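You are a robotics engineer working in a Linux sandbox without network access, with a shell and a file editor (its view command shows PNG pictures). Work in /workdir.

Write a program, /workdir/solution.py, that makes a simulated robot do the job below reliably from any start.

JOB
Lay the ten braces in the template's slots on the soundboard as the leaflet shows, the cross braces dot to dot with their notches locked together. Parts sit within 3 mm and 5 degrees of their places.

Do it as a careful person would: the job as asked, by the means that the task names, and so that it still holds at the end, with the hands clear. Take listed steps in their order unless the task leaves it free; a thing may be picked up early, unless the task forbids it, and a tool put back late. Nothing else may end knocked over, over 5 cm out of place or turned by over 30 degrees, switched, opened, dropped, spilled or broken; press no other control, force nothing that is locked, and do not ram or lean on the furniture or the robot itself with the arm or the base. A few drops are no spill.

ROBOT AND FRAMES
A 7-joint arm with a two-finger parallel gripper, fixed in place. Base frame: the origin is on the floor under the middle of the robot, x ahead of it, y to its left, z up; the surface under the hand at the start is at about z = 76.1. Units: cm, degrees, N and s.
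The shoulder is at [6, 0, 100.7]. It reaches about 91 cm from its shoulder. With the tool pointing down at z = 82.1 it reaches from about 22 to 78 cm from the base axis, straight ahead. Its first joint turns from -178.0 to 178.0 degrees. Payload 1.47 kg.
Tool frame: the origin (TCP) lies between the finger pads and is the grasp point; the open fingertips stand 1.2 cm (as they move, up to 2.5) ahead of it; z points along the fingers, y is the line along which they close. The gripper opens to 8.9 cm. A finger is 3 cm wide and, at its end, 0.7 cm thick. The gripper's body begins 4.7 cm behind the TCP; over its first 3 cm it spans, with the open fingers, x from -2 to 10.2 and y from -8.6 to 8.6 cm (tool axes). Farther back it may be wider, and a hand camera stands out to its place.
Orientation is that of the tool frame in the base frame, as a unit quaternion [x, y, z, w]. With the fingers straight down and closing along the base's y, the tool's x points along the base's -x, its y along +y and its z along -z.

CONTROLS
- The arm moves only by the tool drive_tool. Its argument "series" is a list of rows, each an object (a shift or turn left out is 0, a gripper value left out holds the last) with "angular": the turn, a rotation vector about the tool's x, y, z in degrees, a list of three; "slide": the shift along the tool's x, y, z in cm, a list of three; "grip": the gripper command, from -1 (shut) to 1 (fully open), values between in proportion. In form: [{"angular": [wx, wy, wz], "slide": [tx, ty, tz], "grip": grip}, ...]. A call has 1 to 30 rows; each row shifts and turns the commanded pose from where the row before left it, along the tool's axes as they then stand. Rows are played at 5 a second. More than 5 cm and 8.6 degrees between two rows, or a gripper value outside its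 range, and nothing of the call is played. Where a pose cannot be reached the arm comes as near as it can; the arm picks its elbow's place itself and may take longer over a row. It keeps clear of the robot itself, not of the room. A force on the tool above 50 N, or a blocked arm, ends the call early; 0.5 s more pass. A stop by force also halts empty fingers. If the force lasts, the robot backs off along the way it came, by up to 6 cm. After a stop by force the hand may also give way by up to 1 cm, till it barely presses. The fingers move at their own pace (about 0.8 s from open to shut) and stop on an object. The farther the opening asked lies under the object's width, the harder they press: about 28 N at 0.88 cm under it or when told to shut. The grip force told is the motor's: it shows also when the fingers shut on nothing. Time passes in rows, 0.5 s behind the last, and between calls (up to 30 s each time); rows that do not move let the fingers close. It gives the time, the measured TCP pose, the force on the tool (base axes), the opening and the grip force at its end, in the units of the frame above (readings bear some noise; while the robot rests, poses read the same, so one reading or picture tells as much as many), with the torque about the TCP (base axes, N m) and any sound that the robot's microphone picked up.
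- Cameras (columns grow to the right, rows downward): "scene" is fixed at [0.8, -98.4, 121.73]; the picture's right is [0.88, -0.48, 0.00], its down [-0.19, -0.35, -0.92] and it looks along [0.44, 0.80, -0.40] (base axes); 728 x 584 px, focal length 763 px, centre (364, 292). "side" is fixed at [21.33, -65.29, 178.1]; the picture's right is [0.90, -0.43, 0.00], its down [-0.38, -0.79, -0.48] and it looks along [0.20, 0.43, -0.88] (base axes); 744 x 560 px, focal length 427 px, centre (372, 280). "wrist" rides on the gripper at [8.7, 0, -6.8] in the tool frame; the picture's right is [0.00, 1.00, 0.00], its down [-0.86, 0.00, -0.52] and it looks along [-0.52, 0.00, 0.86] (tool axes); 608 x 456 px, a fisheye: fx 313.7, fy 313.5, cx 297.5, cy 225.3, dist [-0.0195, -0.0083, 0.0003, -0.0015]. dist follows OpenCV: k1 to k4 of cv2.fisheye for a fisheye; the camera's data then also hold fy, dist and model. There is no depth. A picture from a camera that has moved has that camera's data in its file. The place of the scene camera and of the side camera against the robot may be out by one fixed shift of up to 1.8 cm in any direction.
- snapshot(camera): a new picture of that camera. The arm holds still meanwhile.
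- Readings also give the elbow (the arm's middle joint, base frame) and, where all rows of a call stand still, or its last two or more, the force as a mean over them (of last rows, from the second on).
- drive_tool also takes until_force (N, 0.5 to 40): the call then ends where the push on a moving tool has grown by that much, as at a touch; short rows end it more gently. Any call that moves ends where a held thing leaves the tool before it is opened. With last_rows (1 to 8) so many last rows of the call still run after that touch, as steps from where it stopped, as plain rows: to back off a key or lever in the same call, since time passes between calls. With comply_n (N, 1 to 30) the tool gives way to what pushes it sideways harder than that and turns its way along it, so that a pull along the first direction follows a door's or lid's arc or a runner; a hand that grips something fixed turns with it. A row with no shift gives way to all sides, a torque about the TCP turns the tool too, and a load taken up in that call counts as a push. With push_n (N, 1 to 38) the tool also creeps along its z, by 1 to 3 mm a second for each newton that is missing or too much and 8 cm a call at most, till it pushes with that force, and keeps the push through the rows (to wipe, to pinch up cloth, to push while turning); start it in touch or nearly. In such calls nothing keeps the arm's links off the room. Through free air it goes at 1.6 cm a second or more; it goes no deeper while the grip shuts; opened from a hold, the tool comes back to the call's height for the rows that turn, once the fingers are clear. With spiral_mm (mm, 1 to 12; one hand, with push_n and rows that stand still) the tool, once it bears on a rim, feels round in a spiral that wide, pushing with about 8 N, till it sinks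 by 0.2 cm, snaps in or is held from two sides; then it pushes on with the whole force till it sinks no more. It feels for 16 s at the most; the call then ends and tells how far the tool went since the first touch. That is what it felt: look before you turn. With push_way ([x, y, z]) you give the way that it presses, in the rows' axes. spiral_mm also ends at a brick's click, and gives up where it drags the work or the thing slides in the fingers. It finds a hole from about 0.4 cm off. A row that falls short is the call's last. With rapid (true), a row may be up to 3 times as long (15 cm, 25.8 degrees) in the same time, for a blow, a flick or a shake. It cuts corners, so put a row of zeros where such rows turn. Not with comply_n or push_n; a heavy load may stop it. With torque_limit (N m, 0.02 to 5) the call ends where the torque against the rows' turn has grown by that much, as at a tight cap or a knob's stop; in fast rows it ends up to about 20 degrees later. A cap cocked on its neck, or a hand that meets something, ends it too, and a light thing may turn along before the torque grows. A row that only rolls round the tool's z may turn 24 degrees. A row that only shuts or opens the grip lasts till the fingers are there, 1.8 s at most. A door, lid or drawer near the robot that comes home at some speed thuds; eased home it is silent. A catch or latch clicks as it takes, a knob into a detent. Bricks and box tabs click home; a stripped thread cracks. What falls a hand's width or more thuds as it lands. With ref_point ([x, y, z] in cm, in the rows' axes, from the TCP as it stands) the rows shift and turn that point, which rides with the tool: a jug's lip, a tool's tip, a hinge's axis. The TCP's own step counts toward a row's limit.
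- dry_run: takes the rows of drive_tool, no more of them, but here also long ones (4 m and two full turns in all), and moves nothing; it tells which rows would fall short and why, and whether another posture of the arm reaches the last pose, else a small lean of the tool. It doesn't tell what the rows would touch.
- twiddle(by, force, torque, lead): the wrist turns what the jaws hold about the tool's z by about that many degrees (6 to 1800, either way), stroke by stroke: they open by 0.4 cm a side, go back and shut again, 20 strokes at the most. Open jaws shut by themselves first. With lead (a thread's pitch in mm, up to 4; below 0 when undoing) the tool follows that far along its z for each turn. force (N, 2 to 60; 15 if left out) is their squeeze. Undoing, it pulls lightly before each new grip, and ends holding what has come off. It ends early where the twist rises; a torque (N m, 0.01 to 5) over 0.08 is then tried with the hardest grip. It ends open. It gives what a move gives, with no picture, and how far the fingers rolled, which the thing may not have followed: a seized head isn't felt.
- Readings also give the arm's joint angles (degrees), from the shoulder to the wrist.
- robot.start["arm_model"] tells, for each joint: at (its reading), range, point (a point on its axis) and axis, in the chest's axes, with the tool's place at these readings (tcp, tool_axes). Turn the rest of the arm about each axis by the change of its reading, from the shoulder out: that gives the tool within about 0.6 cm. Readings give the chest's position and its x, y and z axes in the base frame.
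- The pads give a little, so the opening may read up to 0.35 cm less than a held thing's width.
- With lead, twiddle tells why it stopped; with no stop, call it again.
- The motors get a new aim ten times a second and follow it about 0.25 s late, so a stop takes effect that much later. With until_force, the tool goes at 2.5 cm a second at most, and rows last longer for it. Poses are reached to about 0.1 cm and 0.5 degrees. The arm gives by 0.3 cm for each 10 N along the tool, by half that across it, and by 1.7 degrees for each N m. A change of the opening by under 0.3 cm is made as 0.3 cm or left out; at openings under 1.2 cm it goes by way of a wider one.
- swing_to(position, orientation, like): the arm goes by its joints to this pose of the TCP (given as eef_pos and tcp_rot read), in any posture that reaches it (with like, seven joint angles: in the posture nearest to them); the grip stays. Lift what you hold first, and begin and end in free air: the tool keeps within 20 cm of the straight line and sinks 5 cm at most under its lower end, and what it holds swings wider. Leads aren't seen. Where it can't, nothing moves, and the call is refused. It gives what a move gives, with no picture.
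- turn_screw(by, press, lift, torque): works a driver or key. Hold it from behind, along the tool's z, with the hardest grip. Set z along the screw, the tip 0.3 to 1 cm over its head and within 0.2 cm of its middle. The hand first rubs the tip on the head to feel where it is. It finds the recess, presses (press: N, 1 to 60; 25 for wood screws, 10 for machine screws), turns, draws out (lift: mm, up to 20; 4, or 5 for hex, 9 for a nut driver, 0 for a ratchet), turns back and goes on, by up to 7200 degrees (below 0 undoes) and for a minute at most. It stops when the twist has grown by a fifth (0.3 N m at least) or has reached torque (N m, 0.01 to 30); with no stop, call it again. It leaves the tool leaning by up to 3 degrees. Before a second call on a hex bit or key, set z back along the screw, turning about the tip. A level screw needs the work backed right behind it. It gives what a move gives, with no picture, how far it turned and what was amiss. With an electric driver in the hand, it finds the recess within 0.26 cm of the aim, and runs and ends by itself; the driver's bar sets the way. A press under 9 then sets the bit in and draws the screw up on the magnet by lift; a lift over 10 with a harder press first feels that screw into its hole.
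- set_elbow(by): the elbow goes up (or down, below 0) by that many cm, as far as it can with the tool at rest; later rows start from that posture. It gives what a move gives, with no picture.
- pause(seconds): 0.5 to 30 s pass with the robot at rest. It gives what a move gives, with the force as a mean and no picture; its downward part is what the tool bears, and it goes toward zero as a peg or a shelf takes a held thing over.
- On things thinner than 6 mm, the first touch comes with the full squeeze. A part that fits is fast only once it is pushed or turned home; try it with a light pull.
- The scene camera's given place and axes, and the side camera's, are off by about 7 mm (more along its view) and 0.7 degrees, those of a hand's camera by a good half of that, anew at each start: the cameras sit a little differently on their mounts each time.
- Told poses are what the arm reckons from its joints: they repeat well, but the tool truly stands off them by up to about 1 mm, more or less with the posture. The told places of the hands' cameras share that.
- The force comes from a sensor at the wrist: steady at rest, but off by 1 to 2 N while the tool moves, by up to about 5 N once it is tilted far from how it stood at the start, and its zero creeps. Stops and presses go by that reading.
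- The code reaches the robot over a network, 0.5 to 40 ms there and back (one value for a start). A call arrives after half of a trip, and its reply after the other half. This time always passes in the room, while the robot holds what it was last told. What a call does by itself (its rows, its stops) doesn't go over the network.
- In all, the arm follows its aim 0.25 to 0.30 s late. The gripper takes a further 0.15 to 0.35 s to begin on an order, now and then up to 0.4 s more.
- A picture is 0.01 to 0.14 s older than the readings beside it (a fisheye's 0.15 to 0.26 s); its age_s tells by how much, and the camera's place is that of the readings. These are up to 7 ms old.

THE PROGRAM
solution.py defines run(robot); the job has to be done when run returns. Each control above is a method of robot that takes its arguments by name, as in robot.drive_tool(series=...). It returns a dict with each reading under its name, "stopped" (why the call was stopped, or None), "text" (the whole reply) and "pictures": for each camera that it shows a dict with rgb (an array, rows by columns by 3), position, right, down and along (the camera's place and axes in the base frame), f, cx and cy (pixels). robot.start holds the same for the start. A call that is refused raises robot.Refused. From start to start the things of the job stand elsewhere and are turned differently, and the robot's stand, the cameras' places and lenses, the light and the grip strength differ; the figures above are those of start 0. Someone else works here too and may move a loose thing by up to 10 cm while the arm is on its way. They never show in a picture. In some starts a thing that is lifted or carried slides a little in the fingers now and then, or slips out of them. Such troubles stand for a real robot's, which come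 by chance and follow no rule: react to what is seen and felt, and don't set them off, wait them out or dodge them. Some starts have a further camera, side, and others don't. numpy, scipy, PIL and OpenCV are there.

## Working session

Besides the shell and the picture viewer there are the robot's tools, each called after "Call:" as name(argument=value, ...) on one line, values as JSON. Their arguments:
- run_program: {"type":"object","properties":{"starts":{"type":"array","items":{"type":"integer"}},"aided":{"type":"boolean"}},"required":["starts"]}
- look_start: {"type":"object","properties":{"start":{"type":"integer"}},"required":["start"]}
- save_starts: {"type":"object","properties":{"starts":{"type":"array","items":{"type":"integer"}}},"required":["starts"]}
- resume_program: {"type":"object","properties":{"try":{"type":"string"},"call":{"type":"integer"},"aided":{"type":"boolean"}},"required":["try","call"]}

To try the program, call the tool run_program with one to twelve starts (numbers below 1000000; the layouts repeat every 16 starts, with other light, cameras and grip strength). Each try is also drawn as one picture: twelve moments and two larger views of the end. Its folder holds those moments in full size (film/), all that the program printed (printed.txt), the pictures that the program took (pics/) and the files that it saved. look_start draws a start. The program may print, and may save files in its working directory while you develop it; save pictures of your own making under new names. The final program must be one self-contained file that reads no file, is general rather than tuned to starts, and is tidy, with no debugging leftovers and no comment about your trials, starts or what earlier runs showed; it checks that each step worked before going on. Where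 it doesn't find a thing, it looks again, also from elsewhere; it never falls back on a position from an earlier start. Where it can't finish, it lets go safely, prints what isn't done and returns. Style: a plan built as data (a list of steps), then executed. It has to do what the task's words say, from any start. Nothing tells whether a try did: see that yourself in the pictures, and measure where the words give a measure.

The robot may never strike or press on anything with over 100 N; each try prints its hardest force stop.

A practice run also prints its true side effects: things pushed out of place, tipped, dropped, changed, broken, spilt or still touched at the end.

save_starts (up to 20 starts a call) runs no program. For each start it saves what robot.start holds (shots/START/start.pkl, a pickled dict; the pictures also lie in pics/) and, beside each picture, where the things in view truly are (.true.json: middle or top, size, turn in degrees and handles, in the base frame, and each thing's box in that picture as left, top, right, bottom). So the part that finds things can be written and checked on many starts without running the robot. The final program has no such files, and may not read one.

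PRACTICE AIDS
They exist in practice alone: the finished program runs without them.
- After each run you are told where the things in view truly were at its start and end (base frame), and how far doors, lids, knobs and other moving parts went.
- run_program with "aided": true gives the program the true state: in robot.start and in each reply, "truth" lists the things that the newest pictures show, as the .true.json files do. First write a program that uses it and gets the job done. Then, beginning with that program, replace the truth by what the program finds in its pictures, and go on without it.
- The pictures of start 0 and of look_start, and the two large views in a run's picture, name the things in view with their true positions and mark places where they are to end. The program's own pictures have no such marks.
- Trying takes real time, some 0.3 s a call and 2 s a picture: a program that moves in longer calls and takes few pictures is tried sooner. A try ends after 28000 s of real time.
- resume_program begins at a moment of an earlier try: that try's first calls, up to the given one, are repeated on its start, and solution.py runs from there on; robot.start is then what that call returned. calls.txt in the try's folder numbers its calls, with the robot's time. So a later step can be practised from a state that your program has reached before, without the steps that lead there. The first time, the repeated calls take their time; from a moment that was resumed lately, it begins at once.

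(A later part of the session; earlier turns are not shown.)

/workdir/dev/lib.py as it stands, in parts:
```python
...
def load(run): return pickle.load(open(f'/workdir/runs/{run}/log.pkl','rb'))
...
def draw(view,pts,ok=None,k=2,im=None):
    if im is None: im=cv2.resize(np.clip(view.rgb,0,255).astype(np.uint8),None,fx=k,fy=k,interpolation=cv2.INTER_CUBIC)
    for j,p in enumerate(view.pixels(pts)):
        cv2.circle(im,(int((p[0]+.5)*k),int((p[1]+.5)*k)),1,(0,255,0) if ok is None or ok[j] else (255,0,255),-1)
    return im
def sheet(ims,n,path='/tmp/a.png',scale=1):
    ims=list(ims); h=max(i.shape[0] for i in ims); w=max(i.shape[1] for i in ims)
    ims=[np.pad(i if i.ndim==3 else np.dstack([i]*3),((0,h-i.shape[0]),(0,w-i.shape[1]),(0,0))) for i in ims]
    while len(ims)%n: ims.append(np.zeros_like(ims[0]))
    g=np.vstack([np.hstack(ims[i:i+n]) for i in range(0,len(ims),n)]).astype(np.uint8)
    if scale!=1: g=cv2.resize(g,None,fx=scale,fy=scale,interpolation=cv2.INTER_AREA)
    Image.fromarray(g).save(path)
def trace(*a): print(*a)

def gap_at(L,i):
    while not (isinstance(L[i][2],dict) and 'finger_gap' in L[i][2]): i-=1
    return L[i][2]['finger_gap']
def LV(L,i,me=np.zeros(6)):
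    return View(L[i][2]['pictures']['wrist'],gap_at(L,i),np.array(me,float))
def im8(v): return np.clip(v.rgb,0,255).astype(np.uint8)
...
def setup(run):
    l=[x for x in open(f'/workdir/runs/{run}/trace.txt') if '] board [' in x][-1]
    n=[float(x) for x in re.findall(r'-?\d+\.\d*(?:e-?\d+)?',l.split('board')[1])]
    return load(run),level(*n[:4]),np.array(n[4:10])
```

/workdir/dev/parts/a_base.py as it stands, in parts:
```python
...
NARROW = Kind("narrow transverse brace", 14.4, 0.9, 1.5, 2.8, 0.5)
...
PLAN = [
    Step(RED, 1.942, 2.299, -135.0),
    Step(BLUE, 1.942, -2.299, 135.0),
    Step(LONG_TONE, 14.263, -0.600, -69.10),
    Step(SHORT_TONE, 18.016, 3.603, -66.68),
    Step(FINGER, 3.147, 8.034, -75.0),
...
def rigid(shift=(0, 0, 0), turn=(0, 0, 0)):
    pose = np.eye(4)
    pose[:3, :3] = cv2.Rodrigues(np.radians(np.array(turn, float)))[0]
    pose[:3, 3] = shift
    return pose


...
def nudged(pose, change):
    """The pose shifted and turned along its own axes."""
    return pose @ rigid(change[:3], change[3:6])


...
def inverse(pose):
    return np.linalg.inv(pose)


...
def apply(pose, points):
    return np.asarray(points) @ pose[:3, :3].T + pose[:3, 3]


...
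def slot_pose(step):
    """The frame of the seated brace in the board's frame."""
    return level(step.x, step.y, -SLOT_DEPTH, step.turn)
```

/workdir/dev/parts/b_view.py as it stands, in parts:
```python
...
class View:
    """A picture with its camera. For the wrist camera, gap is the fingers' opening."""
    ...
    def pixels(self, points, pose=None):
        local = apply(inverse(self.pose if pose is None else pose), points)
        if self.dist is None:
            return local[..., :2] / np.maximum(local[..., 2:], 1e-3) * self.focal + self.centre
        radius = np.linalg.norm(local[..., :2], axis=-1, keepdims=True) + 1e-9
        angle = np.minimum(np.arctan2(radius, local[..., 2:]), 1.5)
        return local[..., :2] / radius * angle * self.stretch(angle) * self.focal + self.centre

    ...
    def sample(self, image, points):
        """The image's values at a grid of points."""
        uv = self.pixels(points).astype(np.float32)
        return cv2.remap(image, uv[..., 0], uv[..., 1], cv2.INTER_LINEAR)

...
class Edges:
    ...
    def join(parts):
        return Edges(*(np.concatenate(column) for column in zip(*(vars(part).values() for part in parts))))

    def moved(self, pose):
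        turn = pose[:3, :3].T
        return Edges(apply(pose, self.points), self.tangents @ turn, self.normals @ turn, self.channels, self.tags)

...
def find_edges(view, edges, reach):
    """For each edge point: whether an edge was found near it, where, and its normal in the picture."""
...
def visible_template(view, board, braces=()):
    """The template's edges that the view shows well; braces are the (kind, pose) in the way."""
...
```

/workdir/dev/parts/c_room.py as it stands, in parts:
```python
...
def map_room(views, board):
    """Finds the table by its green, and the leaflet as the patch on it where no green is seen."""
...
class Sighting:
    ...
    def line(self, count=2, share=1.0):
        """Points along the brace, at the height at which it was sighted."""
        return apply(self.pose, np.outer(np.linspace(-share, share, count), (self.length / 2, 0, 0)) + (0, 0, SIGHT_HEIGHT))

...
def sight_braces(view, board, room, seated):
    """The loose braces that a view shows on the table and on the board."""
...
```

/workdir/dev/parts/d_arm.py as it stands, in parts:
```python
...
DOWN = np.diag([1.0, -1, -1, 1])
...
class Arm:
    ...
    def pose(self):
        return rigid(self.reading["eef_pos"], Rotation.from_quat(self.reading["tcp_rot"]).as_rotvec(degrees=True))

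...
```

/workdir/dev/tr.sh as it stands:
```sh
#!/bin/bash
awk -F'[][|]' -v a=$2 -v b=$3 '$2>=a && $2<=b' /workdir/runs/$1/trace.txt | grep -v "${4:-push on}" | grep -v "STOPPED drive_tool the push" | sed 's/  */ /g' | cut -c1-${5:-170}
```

```bash
cd /workdir; dev/tr.sh 015_start10 195 235 "same\|board seen\|hover" | head -24; echo; dev/tr.sh 015_start11 44 70 "same\|board seen\|hover" | head -20
```

```text
[195|54] DOWN finger brace 0 [ 0.012 -0.007 0.106 0.429 -0.107 0.207] [0.3, 0.0, 0.2] [0.0, 0.04, -0.02]
[199|55] seated [ 0.01 -0.032 0.09 -0. 0.015 0.226] {back:1.00 foot:0.00 front:1.00 side:1.00}
[199|55] ===== finger brace 252.4
[199|55] grasp 1.6 True [-0.084 0. -3.272 0. 6. 0. ] [ -0. -18.815 -179.014] [-42.7 75.102 0. 32.839 9.609 61.987 20.461]
[203|56] identify finger brace True [ 64.827 -49.834 73.99 ] 113.42 {back:1.00 front:1.00 side:1.00}
[203|56] grasp 1.6 True [-0.084 0. -3.272 0. 6. 0. ] [ -0. -18.815 -179.014] [-42.79 75.484 0. 32.089 9.543 62.322 20.719]
[206|57] identify finger brace True [ 64.823 -49.822 73.976] 113.69 {back:1.00 foot:0.20 front:1.00 side:1.00}
[208|57] closed None 0.68 [ 0.019 -0.017 -0.063 0.161 -0.204 -0.078] [0.0, -0.4, 0.3]
[209|58] held [-0.005 -0.063 0.019 -0. 0.01 -0.14 ] {back:1.00 foot:1.00 front:1.00 side:0.56}
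[218|60] DOWN finger brace 0 [ 0.018 0.002 0.495 0.093 -0.321 0.335] [-0.3, -0.3, 1.0] [0.01, -0.02, -0.02]
[223|62] DOWN finger brace 1 [ 0.012 -0.045 0.514 0.127 -0.281 0.208] [0.4, -0.2, 0.5] [0.01, 0.03, -0.02]
[228|64] DOWN finger brace 2 [-0.108 -0.004 0.088 -0.172 0.165 0.194] [0.0, 0.1, -0.2] [0.02, 0.0, -0.03]
[232|65] seated [-0.068 -0.025 0.079 -0. 0.007 0.024] {back:1.00 front:1.00 side:1.00}
[232|65] ===== finger brace 292.1
[232|65] grasp 1.28 True [ 0.512 0. -3.335 0. 6. 0. ] [ 0. 9.42 -179.753] [-55.231 73.966 0. 33.69 -5.007 65.248 -10.935]

[46|15] DOWN red-dotted cross brace 0 [-0.006 0.044 0.211 -0.249 0.078 -0.283] [-0.3, -0.2, 0.8] [0.0, -0.22, 0.05]
[50|16] seated [-0.029 -0.005 0.048 0. -0.011 -0.191] {back:1.00 dot:1.00 side:1.00}
[50|16] ===== blue-dotted cross brace 71.8
[50|16] grasp 0.62 True [ 0. 0. -3.12 0. 0. 0. ] [-6. -0. -0.] [94.554 62.064 0. 55.551 2.24 56.709 70.735]
[54|17] identify blue-dotted cross brace True [-0.661 72.103 73.921] 22.74 {back:1.00 dot:1.00 side:0.63}
[54|17] identify blue-dotted cross brace True [-0.637 72.112 73.933] -157.26 {dot:0.00 front:1.00 side:0.62}
[54|17] identify blue-dotted cross brace False [-0.59 72.702 74.241] 22.69 {back:1.00 side:0.62 taper:0.14}
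[54|17] identify blue-dotted cross brace False [-0.241 71.871 74.24 ] 22.91 {back:1.00 side:0.57 taper:0.18}
[58|18] sightings 8 (-0.6,72.2,23 L29.1b)
[58|18] grasp 0.62 True [ 0. 0. -3.12 0. 0. 0. ] [-6. 0. -0.] [94.643 61.799 0. 56.038 2.245 56.488 70.731]
[62|19] identify blue-dotted cross brace True [-0.611 72.098 73.917] 22.8 {back:1.00 dot:1.00 side:0.62}
[62|19] identify blue-dotted cross brace True [-0.574 72.111 73.937] -157.2 {dot:0.00 front:1.00 side:0.62}
[62|19] identify blue-dotted cross brace False [-0.51 72.709 74.24 ] 22.72 {back:1.00 side:0.62 taper:0.11}
[62|19] identify blue-dotted cross brace False [-0.192 71.87 74.24 ] 22.92 {back:1.00 side:0.58 taper:0.19}
[66|20] sightings 8 (-0.6,72.2,23 L29.1b)
[69|21] sightings 7 (64.9,-3.6,118 L4.8) (54.8,-4.2,85 L4.7)
```

```bash
cd /workdir; for x in "015_start10 255 305" "015_start12 150 280" "015_start13 165 229" "015_start14 205 300" "015_start8 230 330"; do echo "-- $x"; dev/tr.sh $x "same\|board seen\|hover\|sightings\|False" | grep -v "DOWN\|seated\|held" | tail -7; done; dev/tr.sh 015_start7 293 300
```

```text
-- 015_start10 255 305
[255|71] ===== finger brace 322.6
[256|71] REFUSED swing_to it found no way there; nothing moved
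-- 015_start12 150 280
[214|58] grasp 0.12 True [ 0. 0. -3.12 0. 0. 0. ] [ -0. 0. -180.] [-59.905 38.66 0. 95.897 0.003 45.455 -61.718]
[217|59] identify finger brace True [ 36.054 -51.795 74.066] -178.29 {back:1.00 foot:1.00 front:1.00 side:1.00}
[222|60] grasp 0.12 True [ 0. 0. -3.12 0. 0. 0. ] [ -0. -0. -180.] [-59.761 38.714 0. 95.838 0.003 45.46 -60.901]
[226|61] identify finger brace True [ 36.032 -51.783 74.014] -178.26 {back:1.00 foot:1.00 front:1.00 side:1.00}
[226|61] grasp 0.12 True [ 0. 0. -3.12 0. 0. 0. ] [ 0. 0. -180.] [-59.888 38.654 0. 95.897 0.004 45.461 -61.624]
[229|62] identify finger brace True [ 36.114 -51.797 74.076] -178.22 {back:1.00 foot:1.00 front:1.00 side:1.00}
[277|77] REFUSED swing_to it found no way there; nothing moved
-- 015_start13 165 229
[212|58] identify finger brace True [42.513 4.432 74.062] 135.65 {back:1.00 foot:1.00 front:1.00 side:1.00}
[217|59] grasp 0.1 True [ 0. 0. -3.12 0. 0. 0. ] [ -0. -0. -180.] [ 6.998 4.771 0. 150.046 -0.011 25.176 51.495]
[221|60] identify finger brace True [42.512 4.508 73.998] 135.61 {back:1.00 foot:1.00 front:1.00 side:1.00}
[221|60] grasp 0.1 True [ 0. 0. -3.12 0. 0. 0. ] [ -0. 0. -180.] [ 7.008 4.64 0. 150.144 -0.011 25.209 51.408]
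[224|61] identify finger brace True [42.518 4.488 74.07 ] 135.74 {back:0.80 foot:1.00 front:1.00 side:1.00}
[229|62] TROUBLE it was not found, or could not be taken
[229|62] grasp 0.1 True [ 0. 0. -3.12 0. 0. 0. ] [ -0. -0. -180.] [ 6.981 4.748 0. 150.078 -0.011 25.168 51.543]
-- 015_start14 205 300
[237|68] grasp 0.03 True [ 0. 0. -3.12 0. 0. 0. ] [ -0. 0. -180.] [-50.209 15.427 0. 134.532 0.003 30.043 14.538]
[240|69] identify finger brace True [ 34.351 -34.036 74.029] 115.44 {back:1.00 foot:1.00 front:1.00 side:1.00}
[245|70] grasp 0.03 True [ 0. 0. -3.12 0. 0. 0. ] [ -0. -0. -180.] [-50.105 15.553 0. 134.455 0.003 29.992 14.718]
[249|71] identify finger brace True [ 34.391 -34.001 73.958] 115.26 {back:0.00 foot:1.00 front:1.00 side:1.00}
[249|71] grasp 0.03 True [ 0. 0. -3.12 0. 0. 0. ] [ 0. 0. -180.] [-50.139 15.437 0. 134.557 0.003 30.007 14.612]
[252|72] identify finger brace True [ 34.385 -34.047 74.026] 115.42 {back:1.00 foot:1.00 front:1.00 side:1.00}
[258|73] REFUSED swing_to it found no way there; nothing moved
-- 015_start8 230 330
[251|68] grasp 0.1 True [ 0. 0. -3.12 0. 0. 0. ] [ -0. -0. -180.] [-57.763 26.925 0. 116.306 -0.002 36.773 -49.173]
[255|69] identify finger brace True [ 33.799 -44.225 73.887] 171.07 {back:1.00 foot:0.20 front:1.00 side:1.00}
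[255|69] grasp 0.1 True [ 0. 0. -3.12 0. 0. 0. ] [ 0. 0. -180.] [-57.845 26.814 0. 116.396 -0.002 36.795 -48.925]
[258|70] identify finger brace True [ 33.8 -44.246 73.935] 171.18 {back:1.00 foot:1.00 front:1.00 side:1.00}
[260|70] closed None 0.64 [-0.001 0.055 0.015 0.228 -0.016 0.128] [-0.1, 0.1, 1.3]
[274|74] ===== finger brace 345.3
[328|90] REFUSED swing_to it found no way there; nothing moved
[293|83] DOWN narrow transverse brace 1 [ 0.012 -0.068 0.116 -0.229 0.107 -0.253] [0.3, -0.4, 0.9] [0.04, 0.05, 0.02]
[297|84] board seen [-0.126 -0.077 -0.041 -0.306 -0.11 0.047] 80 0.52
```

```bash
cd /workdir; dev/tr.sh 015_start10 21 21 | grep -v grasp | cut -c1-250;  dev/tr.sh 015_start10 255 310 | head -20; echo; dev/tr.sh 015_start8 21 21 | grep -v grasp| cut -c1-250; dev/tr.sh 015_start8 274 335 | head -20
```

```text
[21|7] room [ 66.918 -10.229 73.959] 0.0 [41.2 62.2] 2 (array([ 70.518, -14.429, 73.959]), np.float64(-93.57062011409425))
[21|7] sightings 0 (46.9,23.8,174 L29.3) (46.2,16.6,-173 L29.3) (63.3,-17.7,82 L20.4) (68.8,30.9,113 L12.4c) (33.6,-45.0,119 L19.9c) (43.5,-48.3,55 L12.9c) (60.1,-40.0,-1
[21|7] sightings 3 (63.2,-17.7,81 L20.3) (32.3,-42.8,117 L14.3) (43.0,-48.8,53 L14.5) (69.9,28.3,112 L7.3c) (60.4,-39.7,-158 L4.9) (64.7,-49.4,113 L5.2)
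[21|7] sightings 9 
[21|7] sightings 9 
[21|7] sightings 9 
[21|7] sightings 7 (67.9,34.1,112 L19.5c) (48.1,-63.0,145 L4.4c) (64.7,-49.5,111 L5.0) (87.7,-51.6,146 L16.0c)
[21|7] sightings 8 (46.6,16.7,7 L29.4r) (47.1,24.0,-6 L29.3b) (67.7,34.5,112 L19.1) (27.8,-2.0,95 L4.6c)
[21|7] sightings 6 (32.4,-43.1,117 L14.5) (42.7,-49.0,53 L14.5) (48.0,-63.5,137 L4.8) (60.2,-39.7,-160 L5.0) (64.9,-49.7,114 L4.9) (30.7,-22.2,45 L8.8c)
[21|7] ===== red-dotted cross brace 33.5
[255|71] board seen [-0.027 -0.022 -0.028 0.076 0.029 -0.056] 326 0.85
[255|71] seated [ 0.068 0.023 0.084 -0. 0.015 -0.925] {back:1.00 front:1.00 side:1.00}
[255|71] ===== finger brace 322.6
[256|71] REFUSED swing_to it found no way there; nothing moved
[260|72] sightings 3 
[263|73] sightings 2 (63.2,-17.6,81 L20.4) (79.5,-44.5,147 L10.1c)
[266|74] sightings 4 
[269|75] sightings 4 (28.4,9.2,97 L7.4c)
[272|76] sightings 5 (91.8,26.3,51 L8.5c) (76.7,-50.6,106 L9.8c)
[275|77] sightings 6 
[278|78] sightings 4 
[281|79] sightings 3 (42.8,-49.1,53 L14.4)
[284|80] sightings 3 (46.2,18.8,102 L9.3c)
[287|81] sightings 4 
[290|82] sightings 3 (33.7,22.0,127 L20.0c)
[293|83] sightings 3 
[296|84] sightings 3 (38.3,-39.8,-140 L14.3c)
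[300|85] sightings 4 (47.0,33.0,118 L12.6c)
[303|86] sightings 4 (30.7,-32.8,-157 L7.5c)
[309|88] fallen [ 32.071 -33.116 75.079] [ 28.076 -30.358 75.212]

[21|7] room [61.874 -9.973 73.842] 90.0 [62.4 41.6] 1 (array([ 64.674, -11.973, 73.842]), np.float64(-76.07728793544358))
[21|7] sightings 0 (50.5,-39.9,179 L14.3) (35.9,-59.0,136 L13.9c) (38.9,-39.8,51 L4.8) (24.1,-33.2,105 L4.7) (29.9,-35.0,168 L4.7) (33.5,-44.2,171 L4.7)
[21|7] sightings 5 (50.8,17.2,-3 L24.7rc) (43.2,26.1,-179 L16.2c) (51.3,32.0,158 L17.1c) (58.2,-47.5,-180 L20.1) (51.0,-40.0,179 L14.2)
[21|7] sightings 10 
[21|7] sightings 10 
[21|7] sightings 10 
[21|7] sightings 7 (50.9,32.8,156 L19.2) (56.7,16.9,176 L13.1c) (48.2,26.4,179 L6.8c)
[21|7] sightings 7 (48.5,17.2,-2 L29.2r) (36.8,25.2,7 L29.4bc) (50.6,33.1,157 L19.0)
[21|7] sightings 6 (58.4,-47.1,-180 L20.2) (51.2,-39.8,179 L14.3) (36.4,-59.6,135 L14.4) (39.0,-39.8,53 L4.8)
[21|7] ===== red-dotted cross brace 33.1
[274|74] board seen [-0.007 0.014 -0.009 0.092 -0.027 -0.051] 251 0.85
[274|74] seated [ 0.006 0.008 0.075 -0. 0.011 -0.702] {back:1.00 foot:0.00 front:1.00 side:1.00}
[274|74] ===== finger brace 345.3
[278|75] sightings 3 
[281|76] sightings 3 
[284|77] sightings 3 
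[287|78] sightings 3 
[290|79] sightings 1 (58.3,-47.3,-180 L20.2) (51.1,-39.8,180 L14.3) (59.8,9.0,75 L1.8c)
[293|80] sightings 4 
[296|81] sightings 4 
[299|82] sightings 4 
[303|83] sightings 4 
[306|84] sightings 4 
[310|85] sightings 4 
[313|86] sightings 4 
[316|87] sightings 4 
[319|88] sightings 4 
[323|89] sightings 4 
[327|90] sightings 4 
[328|90] REFUSED swing_to it found no way there; nothing moved
```

```bash
cd /workdir; cat >> dev/lib.py <<'E'
def room_of(run):
    L,B,me=setup(run)
    views=[View(L[0][2]['pictures']['wrist'],8.88,me)]+[LV(L,i,me) for i in range(1,22) if L[i][0]=='snapshot']
    return L,B,me,map_room(views,B),views
def show_sight(v,B,room,seated=(),k=1):
    im=cv2.resize(im8(v),None,fx=k,fy=k).copy()
    S=sight_braces(v,B,room,list(seated))
    for s in S:
        p=(v.pixels(s.line(8))*k).astype(np.int32); cv2.polylines(im,[p],False,(255,0,255) if s.cut else (255,0,0),1)
        cv2.putText(im,f"{s.length:.0f}",tuple(int(x) for x in p[0]),0,0.4,(255,255,0),1)
    return im,S
E
cat > /tmp/t.py <<'E'
exec(open('/workdir/dev/lib.py').read())
L,B,me,room,views=room_of('015_start10')
seated=[(s.kind,B@slot_pose(s)) for s in PLAN[:7]]
ims=[show_sight(views[0],B,room)[0],show_sight(views[-1],B,room)[0]]+[show_sight(LV(L,i,me),B,room,seated)[0] for i in (272,284,296,303)]
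sheet(ims,3)
E
python3 /tmp/t.py
```

```text
(no output)
```

View /tmp/a.png

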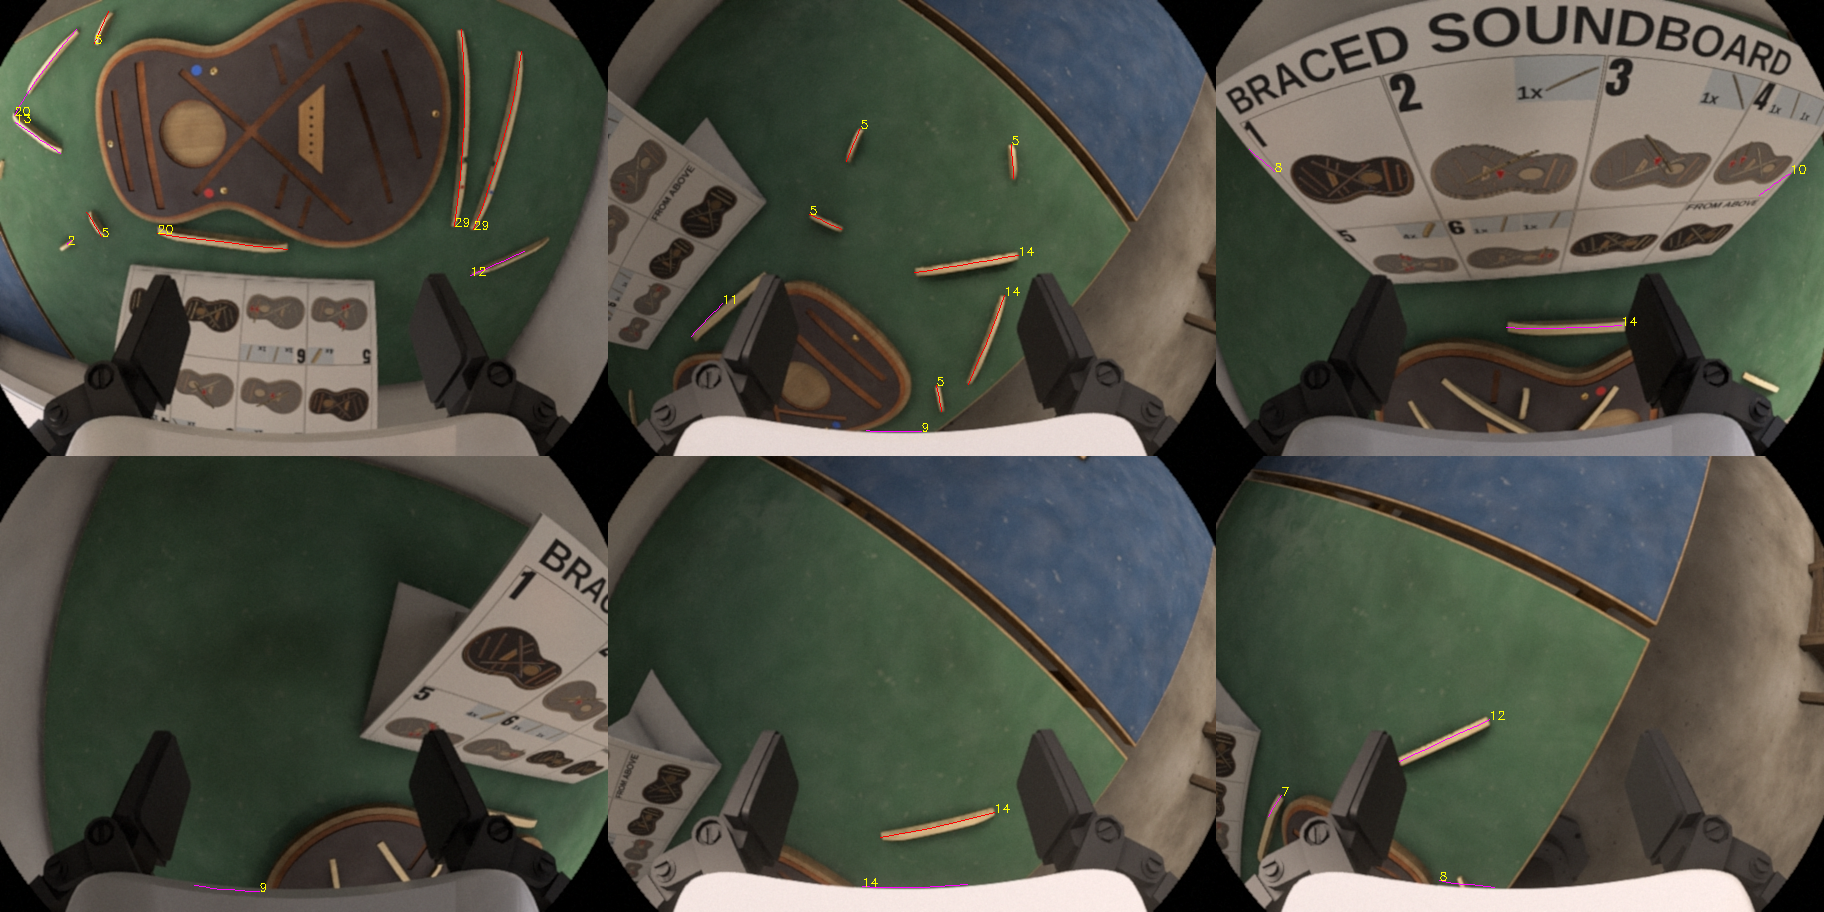

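```bash
cd /workdir; cat > /tmp/t.py <<'E'
exec(open('/workdir/dev/lib.py').read())
for run,i in (('015_start10',296),('015_start8',21),('015_start9',21),('015_start13',21),('014_start1',21)):
    L,B,me=setup(run); v=LV(L,i,me)
    eye=apply(inverse(v.tool),v.pose[:3,3]); out=[]
    for y in (-0.6,-0.4,-0.2,0,0.2,0.4,0.6):
        r=np.linspace(0.5,0.25,101); pts=apply(v.tool,eye+30*np.c_[-np.ones(101),np.full(101,y),r])
        g=v.sample(v.rgb,pts[None])[0].sum(1); out.append(round(r[2+np.argmax(np.abs(g[4:]-g[:-4]))],3))
    print(run,me[:3],out)
E
python3 /tmp/t.py | sed 's/np.float64//g'; dev/tr.sh 015_start13 660 730 "same\|board seen\|sightings\|False" | head -32; dev/tr.sh 015_start14 95 160 "same\|board seen\|sightings\|False\|hover" | head -16
```

```text
015_start10 [ 0.01   0.325 -0.017] [(0.36), (0.375), (0.282), (0.288), (0.277), (0.372), (0.362)]
015_start8 [-0.156 -0.133 -0.323] [(0.318), (0.353), (0.277), (0.292), (0.28), (0.355), (0.342)]
015_start9 [ 0.413 -0.071 -0.748] [(0.39), (0.405), (0.275), (0.288), (0.272), (0.402), (0.358)]
015_start13 [ 0.202  0.276 -0.898] [(0.435), (0.45), (0.272), (0.285), (0.277), (0.445), (0.418)]
014_start1 [-0.004 -0.111 -0.014] [(0.308), (0.33), (0.275), (0.282), (0.27), (0.328), (0.31)]
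[660|175] DOWN wide transverse brace 0 [ 0.041 -0.017 0.078 -0.057 -0.05 0.027] [0.1, -0.1, 0.7] [-0.02, 0.03, 0.03]
[664|176] seated [ 0.051 -0.015 0.101 0. 0.005 0.053] {back:1.00 front:1.00 side:1.00}
[664|176] ===== narrow transverse brace 842.3
[664|176] grasp 0.67 True [-3. 0. -3.12 0. 0. 0. ] [ -0. -0. -180.] [ 4.181 65.491 0. 47.625 -0.006 66.878 138.047]
[668|177] identify narrow transverse brace True [78.871 7.339 74.062] 46.28 {back:1.00 front:1.00 side:1.00}
[668|177] grasp 0.66 True [-3. 0. -3.12 0. 0. 0. ] [ 0. 0. -180.] [ 4.165 65.488 0. 47.476 -0.005 67.029 137.885]
[671|178] identify narrow transverse brace True [78.85 7.321 74.109] 46.23 {back:1.00 foot:0.00 front:1.00 side:1.00}
[673|178] closed None 0.87 [-0.015 0.007 -0.021 -0.105 -0.044 0.073] [0.4, 0.0, 0.5]
[674|179] held [ 0.013 -0.035 0.003 0. -0.027 -0.053] {back:1.00 foot:1.00 front:1.00 side:0.89}
[682|181] hover error [-0.001 0.02 0.884 0.107 0.112 -0.19 ] ends -0.004 0.044 resid [ 0.023 0.013 0.007 0.102 -0.077 0.156]
[683|181] DOWN narrow transverse brace 0 [ 0.012 0.026 0.396 0.123 0.39 -0.202] [0.3, 0.2, 0.7] [-0.07, 0.06, 0.0]
[687|183] hover error [-0.009 0.021 0.865 0.083 0.15 -0.261] ends -0.012 0.053 resid [ 0.009 0.027 0.058 0.117 -0.134 0.207]
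[688|183] DOWN narrow transverse brace 1 [-0.028 0.046 0.37 0.028 0.555 -0.256] [0.5, 0.0, 0.7] [-0.05, 0.11, 0.02]
[692|185] hover error [ 0.007 0.037 0.925 -0.169 0.022 -0.264] ends 0.004 0.07 resid [ 0.003 -0.062 -0.019 -0.188 -0.03 0.307]
[694|186] hover error [-0.01 -0.049 0.866 0.244 -0.13 0.172] ends -0.027 -0.071 resid [-0.012 -0.003 0.011 0.061 0.113 0.101]
[696|187] hover error [ 0.001 -0.056 0.865 0.24 -0.15 0.198] ends -0.031 -0.081 resid [-0.037 0.048 0.038 0.294 0.244 -0.092]
[698|188] hover error [-0.035 0.032 0.988 -0.169 0.134 -0.235] ends 0.003 0.062 resid [-0.001 0.027 -0.029 0.13 0.1 0.227]
[699|188] DOWN narrow transverse brace 2 [-0.111 0.046 0.384 -0.231 0.769 -0.157] [0.1, -0.1, 0.4] [-0.04, 0.05, 0.0]
[703|190] hover error [ 0.11 -0.015 0.889 -0.045 -0.256 -0.345] ends -0.058 0.028 resid [ 0.02 0.031 -0.02 -0.059 0.268 0.269]
[705|191] hover error [0.002 0.023 0.884 0.247 0.142 0.169] ends 0.045 0.002 resid [0.046 0.024 0.004 0.189 0.104 0.115]
[706|191] DOWN narrow transverse brace 3 [0. 0.057 0.392 0.163 0.476 0.145] [0.2, 0.5, 1.1] [-0.06, 0.11, -0.05]
[710|193] hover error [-0.017 0.004 0.881 0.13 -0.029 0.132] ends 0.02 -0.013 resid [ 0.008 -0.004 0.023 0.161 0.057 -0.152]
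[711|193] DOWN narrow transverse brace 4 [-0.03 0.079 0.388 0.044 0.293 0.125] [0.3, 0.2, 1.9] [-0.15, 0.18, -0.02]
[715|195] hover error [-0.038 -0.016 0.88 0.196 -0.018 0.084] ends -0.006 -0.027 resid [-0.056 0.011 -0.006 0.154 0.009 -0.11 ]
[716|195] DOWN narrow transverse brace 5 [ 0.022 -0.079 0.792 0.086 0.284 0.099] [0.3, -0.2, 1.0] [-0.08, 0.13, 0.0]
[720|197] hover error [0.051 0.014 0.847 0.155 0.004 0.138] ends 0.032 -0.003 resid [ 0.044 -0.02 0.059 0.172 0.017 -0.106]
[721|197] DOWN narrow transverse brace 6 [-0.085 -0.012 0.78 0.069 0.304 0.025] [0.0, -0.2, 2.2] [-0.11, 0.15, -0.02]
[725|199] hover error [ 0.042 -0.035 0.801 0.25 -0.063 0.07 ] ends -0.027 -0.044 resid [ 0.032 0.051 0.112 0.249 0.054 -0.071]
[726|199] DOWN narrow transverse brace 7 [ 0.179 -0.063 0.803 0.176 0.251 0.13 ] [0.3, 0.0, 1.7] [-0.13, 0.12, 0.0]
[728|200] TROUBLE it did not go into its slot
[728|200] set down [59.835 13.236 73.968] 45.229819343915736
[97|27] seated [ 0.065 -0.012 0.096 -0. 0.016 -0.312] {back:1.00 front:1.00 side:1.00}
[97|27] ===== short tone bar 139.2
[97|27] grasp 0.0 True [ 0. 0. -3.12 0. 0. 0. ] [ -0. -0. -180.] [-33.84 37.838 0. 97.455 -0.001 44.708 -0.528]
[101|28] identify short tone bar True [ 55.249 -33.142 74.003] 146.69 {back:1.00 front:1.00 side:1.00}
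[101|28] grasp 0.0 True [ 0. 0. -3.12 0. 0. 0. ] [ 0. -0. -180.] [-33.935 37.83 0. 97.32 -0.002 44.852 -0.614]
[104|29] identify short tone bar True [ 55.264 -33.104 74.054] 146.64 {back:1.00 front:1.00 side:1.00}
[106|29] closed None 0.65 [ 0.011 -0.012 -0.006 -0.143 -0.075 -0.002] [0.3, 0.1, 0.1]
[107|30] held [-0.019 -0.054 0.017 0. 0.009 -0.072] {back:1.00 front:1.00 side:0.95}
[116|32] DOWN short tone bar 0 [0.036 0.047 0.279 0.019 0.133 0.056] [0.2, 0.2, 0.8] [-0.05, 0.07, -0.01]
[121|34] DOWN short tone bar 1 [ 0.054 -0.027 0.262 -0.033 0.123 0.059] [0.1, 0.1, 0.7] [-0.03, 0.08, 0.0]
[126|36] DOWN short tone bar 2 [-0.023 0.018 0.26 -0.051 0.121 0.078] [0.5, 0.3, 0.6] [-0.03, 0.09, 0.0]
[131|38] DOWN short tone bar 3 [ 0.04 0.027 0.608 -0.132 -0.223 0.081] [-0.2, -0.1, -0.2] [-0.01, 0.04, -0.01]
[136|40] DOWN short tone bar 4 [ 0.041 0.051 0.278 -0.084 -0.212 0.173] [0.3, 0.1, 0.4] [-0.02, 0.06, 0.0]
[141|42] DOWN short tone bar 5 [-0.005 -0.07 0.228 -0.078 0.005 0.181] [0.2, 0.1, -0.1] [0.0, 0.03, -0.01]
[145|43] seated [-0.017 -0.056 -0.001 -0. -0.025 0.021] {back:1.00 front:1.00 side:1.00}
[145|43] ===== finger brace 192.7
```

```bash
cd /workdir; cat > dev/downs.py <<'E'
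exec(open('/workdir/dev/lib.py').read())
import collections
res=collections.defaultdict(list)
for d in sorted(sum((glob.glob(f'/workdir/runs/{p}_start*') for p in sys.argv[1:]),[])):
    L=load(d.split('/')[-1]); zg=None
    for l in open(d+'/trace.txt'):
        m=re.match(r'\[(\d+)\|',l)
        if not m: continue
        i=int(m[1])
        if '] closed' in l:
            r=L[i][2]; zg=r['eef_pos'][2] if abs(Rotation.from_quat(r['tcp_rot']).as_matrix()[2,2])>0.999 else None
        if '] DOWN' in l and zg:
            n=[float(x) for x in l.split('[')[2].split(']')[0].split()]
            res[l.split()[2]].append((round(L[i][2]['eef_pos'][2]-zg-2.1,2),n[2]))
for k,v in res.items(): print(k,' '.join(f'{a:.2f}' for a,b in sorted(v)))
E
python3 dev/downs.py 014 015
```

```text
red-dotted -0.08 -0.04 -0.03 -0.02 -0.01 0.00 -0.00 0.00 -0.00 0.00 0.01 0.08 0.10 0.18 0.22 0.23 0.24 0.24 0.30 0.35 0.46
blue-dotted -0.04 -0.03 -0.03 -0.03 -0.02 -0.01 -0.01 -0.01 -0.01 -0.00 -0.00 0.01 0.02 0.39 0.42 0.63 0.65 0.73
long -0.07 -0.06 -0.05 -0.03 -0.03 -0.02 -0.02 -0.01 0.01 0.01
short -0.05 -0.03 -0.03 -0.03 -0.02 -0.02 -0.01 0.16 0.18 0.20 0.21 0.22 0.22 0.56
finger -0.09 -0.05 -0.05 -0.04 -0.04 -0.04 -0.02 -0.02 -0.02 -0.02 -0.02 -0.02 -0.02 -0.02 -0.01 -0.01 -0.01 -0.01 -0.01 -0.01 -0.01 -0.01 -0.01 -0.01 -0.01 -0.00 0.00 -0.00 0.01 0.01 0.01 0.38 0.40 0.42 0.43 0.44 0.44 0.45 0.45
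wide -0.06 -0.02 -0.01 -0.01 0.00 0.03 0.22 0.39
narrow -0.06 -0.03 -0.02 -0.01 -0.01 -0.00 0.00 0.22 0.24 0.26 0.26 0.29 0.43 0.67 0.68 0.69
```

```bash
cd /workdir; cat > /tmp/t.py <<'E'
exec(open('/workdir/dev/lib.py').read())
ims=[]
def snaps(L,a,n): return [i for i in range(a,len(L)) if L[i][0]=='snapshot'][:n]
for run,a in (('015_start13',674),('015_start14',107),('015_start10',107),('015_start8',128)):
    L=load(run); idx=snaps(L,a,3); print(run,idx,[gap_at(L,i) for i in idx])
    for i in (idx[0],idx[2]):
        im=cv2.resize(im8(LV(L,i))[30:290,255:345],None,fx=2.5,fy=2.5,interpolation=cv2.INTER_CUBIC)
        im[::50,:8]=255; im[::50,-8:]=255
        ims.append(im)
sheet(ims,8)
E
python3 /tmp/t.py; dev/tr.sh 015_start13 674 683 | grep "same\|board";  dev/tr.sh 015_start14 107 116 | grep "same\|board"; dev/tr.sh 015_start10 100 114 | grep "held\|same\|closed";  dev/tr.sh 015_start8 120 135 | grep "held\|same\|closed"
```

```text
015_start13 [674, 679, 682] [0.87, 0.91, 0.91]
015_start14 [107, 112, 115] [0.65, 0.65, 0.65]
015_start10 [111, 114, 118] [0.65, 0.65, 0.65]
015_start8 [132, 135, 139] [0.64, 0.64, 0.64]
[679|180] board seen [-0.019 -0.041 0.014 -0.02 0.092 -0.022] 103 0.66
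[682|181] same {foot:1.00 front:1.00 side:1.00}
[682|181] board seen [-0.04 -0.05 0.025 -0.055 0.097 0.012] 161 0.62
[112|31] board seen [-0.034 0.032 0.006 0.006 -0.229 -0.087] 118 0.99
[115|32] same {front:1.00 side:0.98}
[115|32] board seen [-0.042 0.014 -0.001 -0.074 -0.257 -0.042] 187 0.99
[105|30] closed None 0.65 [ 0.011 -0.02 -0.034 -0.06 -0.097 -0.038] [0.0, -0.2, 0.5]
[106|31] held [-0.016 -0.03 -0.002 0. 0.01 -0.189] {back:1.00 front:1.00 side:0.88}
[114|33] same {front:0.20 side:1.00}
[126|37] closed None 0.64 [ 0.024 0.049 -0.009 0.106 -0.042 0.081] [0.1, -0.2, 0.6]
[127|38] held [ 0.033 -0.084 -0.008 0. 0.004 0.127] {back:1.00 front:1.00 side:0.95}
[135|40] same {front:0.00 side:1.00}
```

View /tmp/a.png

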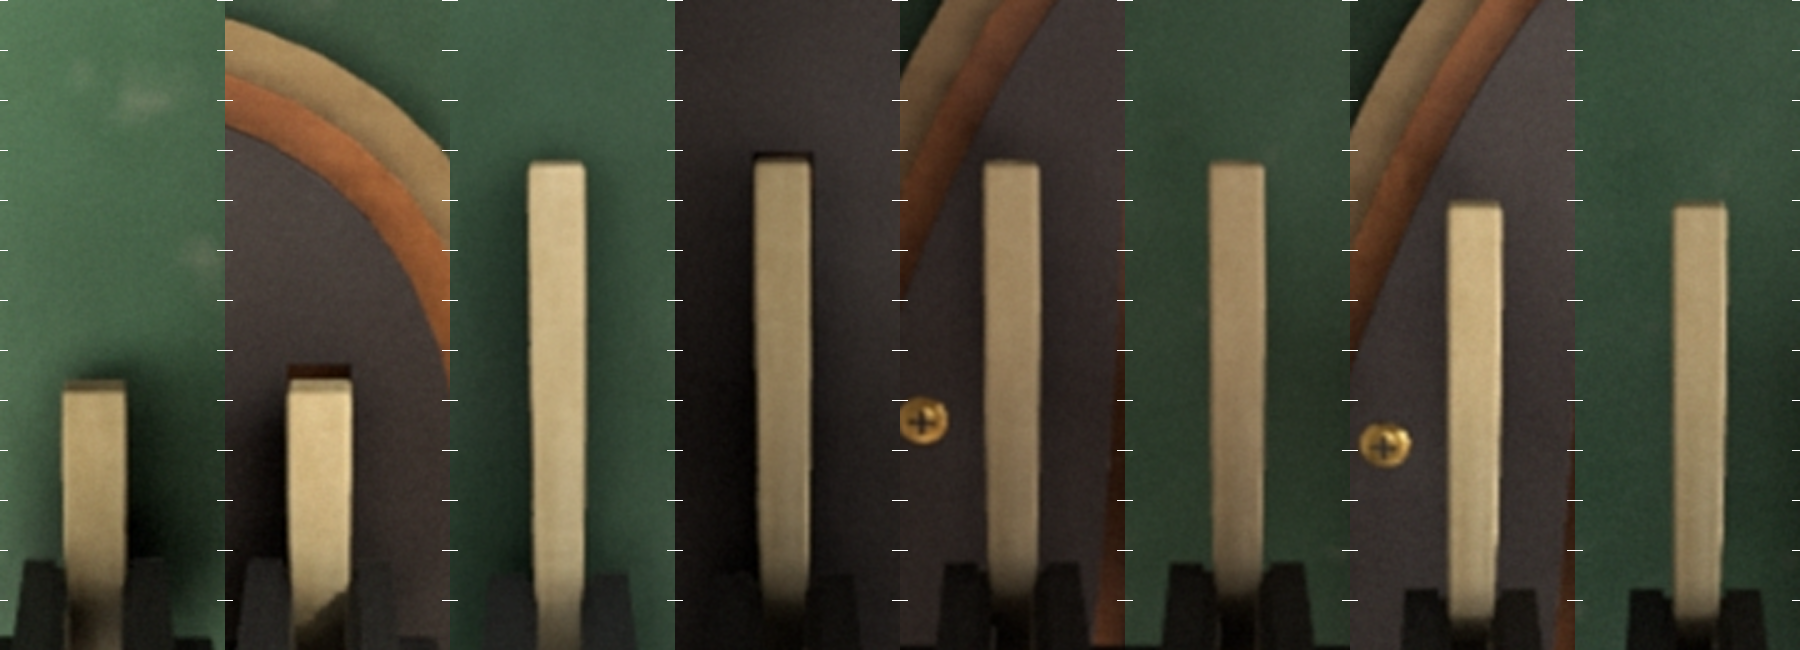

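```bash
cd /workdir; dev/tr.sh 015_start14 326 700 "same\|board seen\|hover\|sightings\|identify\|grasp" | head -30; cat > /tmp/t.py <<'E'
exec(open('/workdir/dev/lib.py').read())
L,B,me=setup('015_start13'); ims=[]
v=LV(L,682,me); Bf=nudged(B,[-0.04,-0.05,0.025,-0.055,0.097,0.012])
br=[(s.kind,B@slot_pose(s)) for s in PLAN[:9]]+[(NARROW,v.tool@rigid((-3,0,3.12))@DOWN)]
e=visible_template(v,Bf,br).moved(Bf); f,at,ac=find_edges(v,e,1.5); ok=f&(np.abs(np.sum((v.pixels(e.points)-at)*ac,1))<1)
ims.append(cv2.resize(draw(v,e.points,ok),None,fx=.75,fy=.75,interpolation=cv2.INTER_AREA))
L,B,me=setup('015_start14')
for i in (348,): ims.append(cv2.resize(im8(LV(L,i,me)),None,fx=1.5,fy=1.5))
sheet(ims,2)
E
python3 /tmp/t.py
```

```text
[331|91] closed None 0.65 [-0.029 -0.04 -0.067 -0. 0. -0.058] [0.5, 0.3, 0.1]
[332|92] held [ 0.022 -0.015 0.034 -0. 0.014 -0.858] {back:1.00 foot:1.00 front:1.00 side:0.78}
[335|92] STOPPED swing_to the held thing left the tool; the commanded pose is now the measured one
[335|92] TROUBLE it slipped out of the fingers
[348|96] fallen [51.755 -7.454 77.427] [51.278 -4.59 76.558]
[356|96] closed None 0.0 [ 0.015 -0.019 -1.011 -0.002 -0.063 0.022] [0.5, 0.4, 0.5]
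[367|99] fallen [51.962 -7.459 77.258] [51.238 -4.46 76.649]
[375|99] closed None 0.0 [ 0.009 -0.04 -0.915 0.156 -0.052 -0.103] [0.5, 0.2, 0.5]
[390|103] REFUSED swing_to it found no way there; nothing moved
[431|116] fallen [52.131 -7.398 77.246] [51.185 -4.234 76.698]
[439|116] closed None 1.37 [ 0.027 0.039 -0.345 0.043 -0.151 -0.07 ] [0.6, 0.0, 0.3]
[441|116] set down [ 54.53 -23.63 73.926] -73.2826385451639
[445|116] set [ 0.039 0.043 -0.169 -0.092 0.068 -0.116]
[459|118] closed None 1.37 [ 0.002 0.007 -0.063 -0.092 0.069 0.019] [0.7, -0.2, 0.2]
[467|118] up [[ -0.335 0.321 0.886 62.68 ]
[472|120] turned 1.37
[477|121] set down [ 50.408 -24.77 73.926] -109.63088286644978
[481|121] set [-0.009 -0.021 0.059 0.253 0.038 0.066]
[495|123] closed None 1.37 [-0.031 -0.001 -0.04 -0.16 0.028 -0.185] [0.6, -0.2, 0.1]
[501|123] STOPPED swing_to the held thing left the tool; the commanded pose is now the measured one
[501|123] TEXT heard: thud
[501|123] TROUBLE it slipped out of the fingers
[537|133] REFUSED swing_to it found no way there; nothing moved
[570|144] fallen [ 73.021 -38.088 74.672] [ 75.506 -33.812 74.702]
[578|144] closed None 0.0 [ 0.008 0.121 -0.096 -0.043 -0.136 0.115] [0.2, 0.0, 2.9]
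[599|150] REFUSED swing_to it found no way there; nothing moved
[632|161] fallen [ 73.387 -38.259 74.579] [ 75.853 -33.998 74.633]
[640|161] closed None 0.0 [ 0.014 0.022 -0.189 -0.225 -0.14 0.128] [0.5, 0.2, 2.5]
[661|167] REFUSED swing_to it found no way there; nothing moved
[688|176] TROUBLE it was not found, or could not be taken
```

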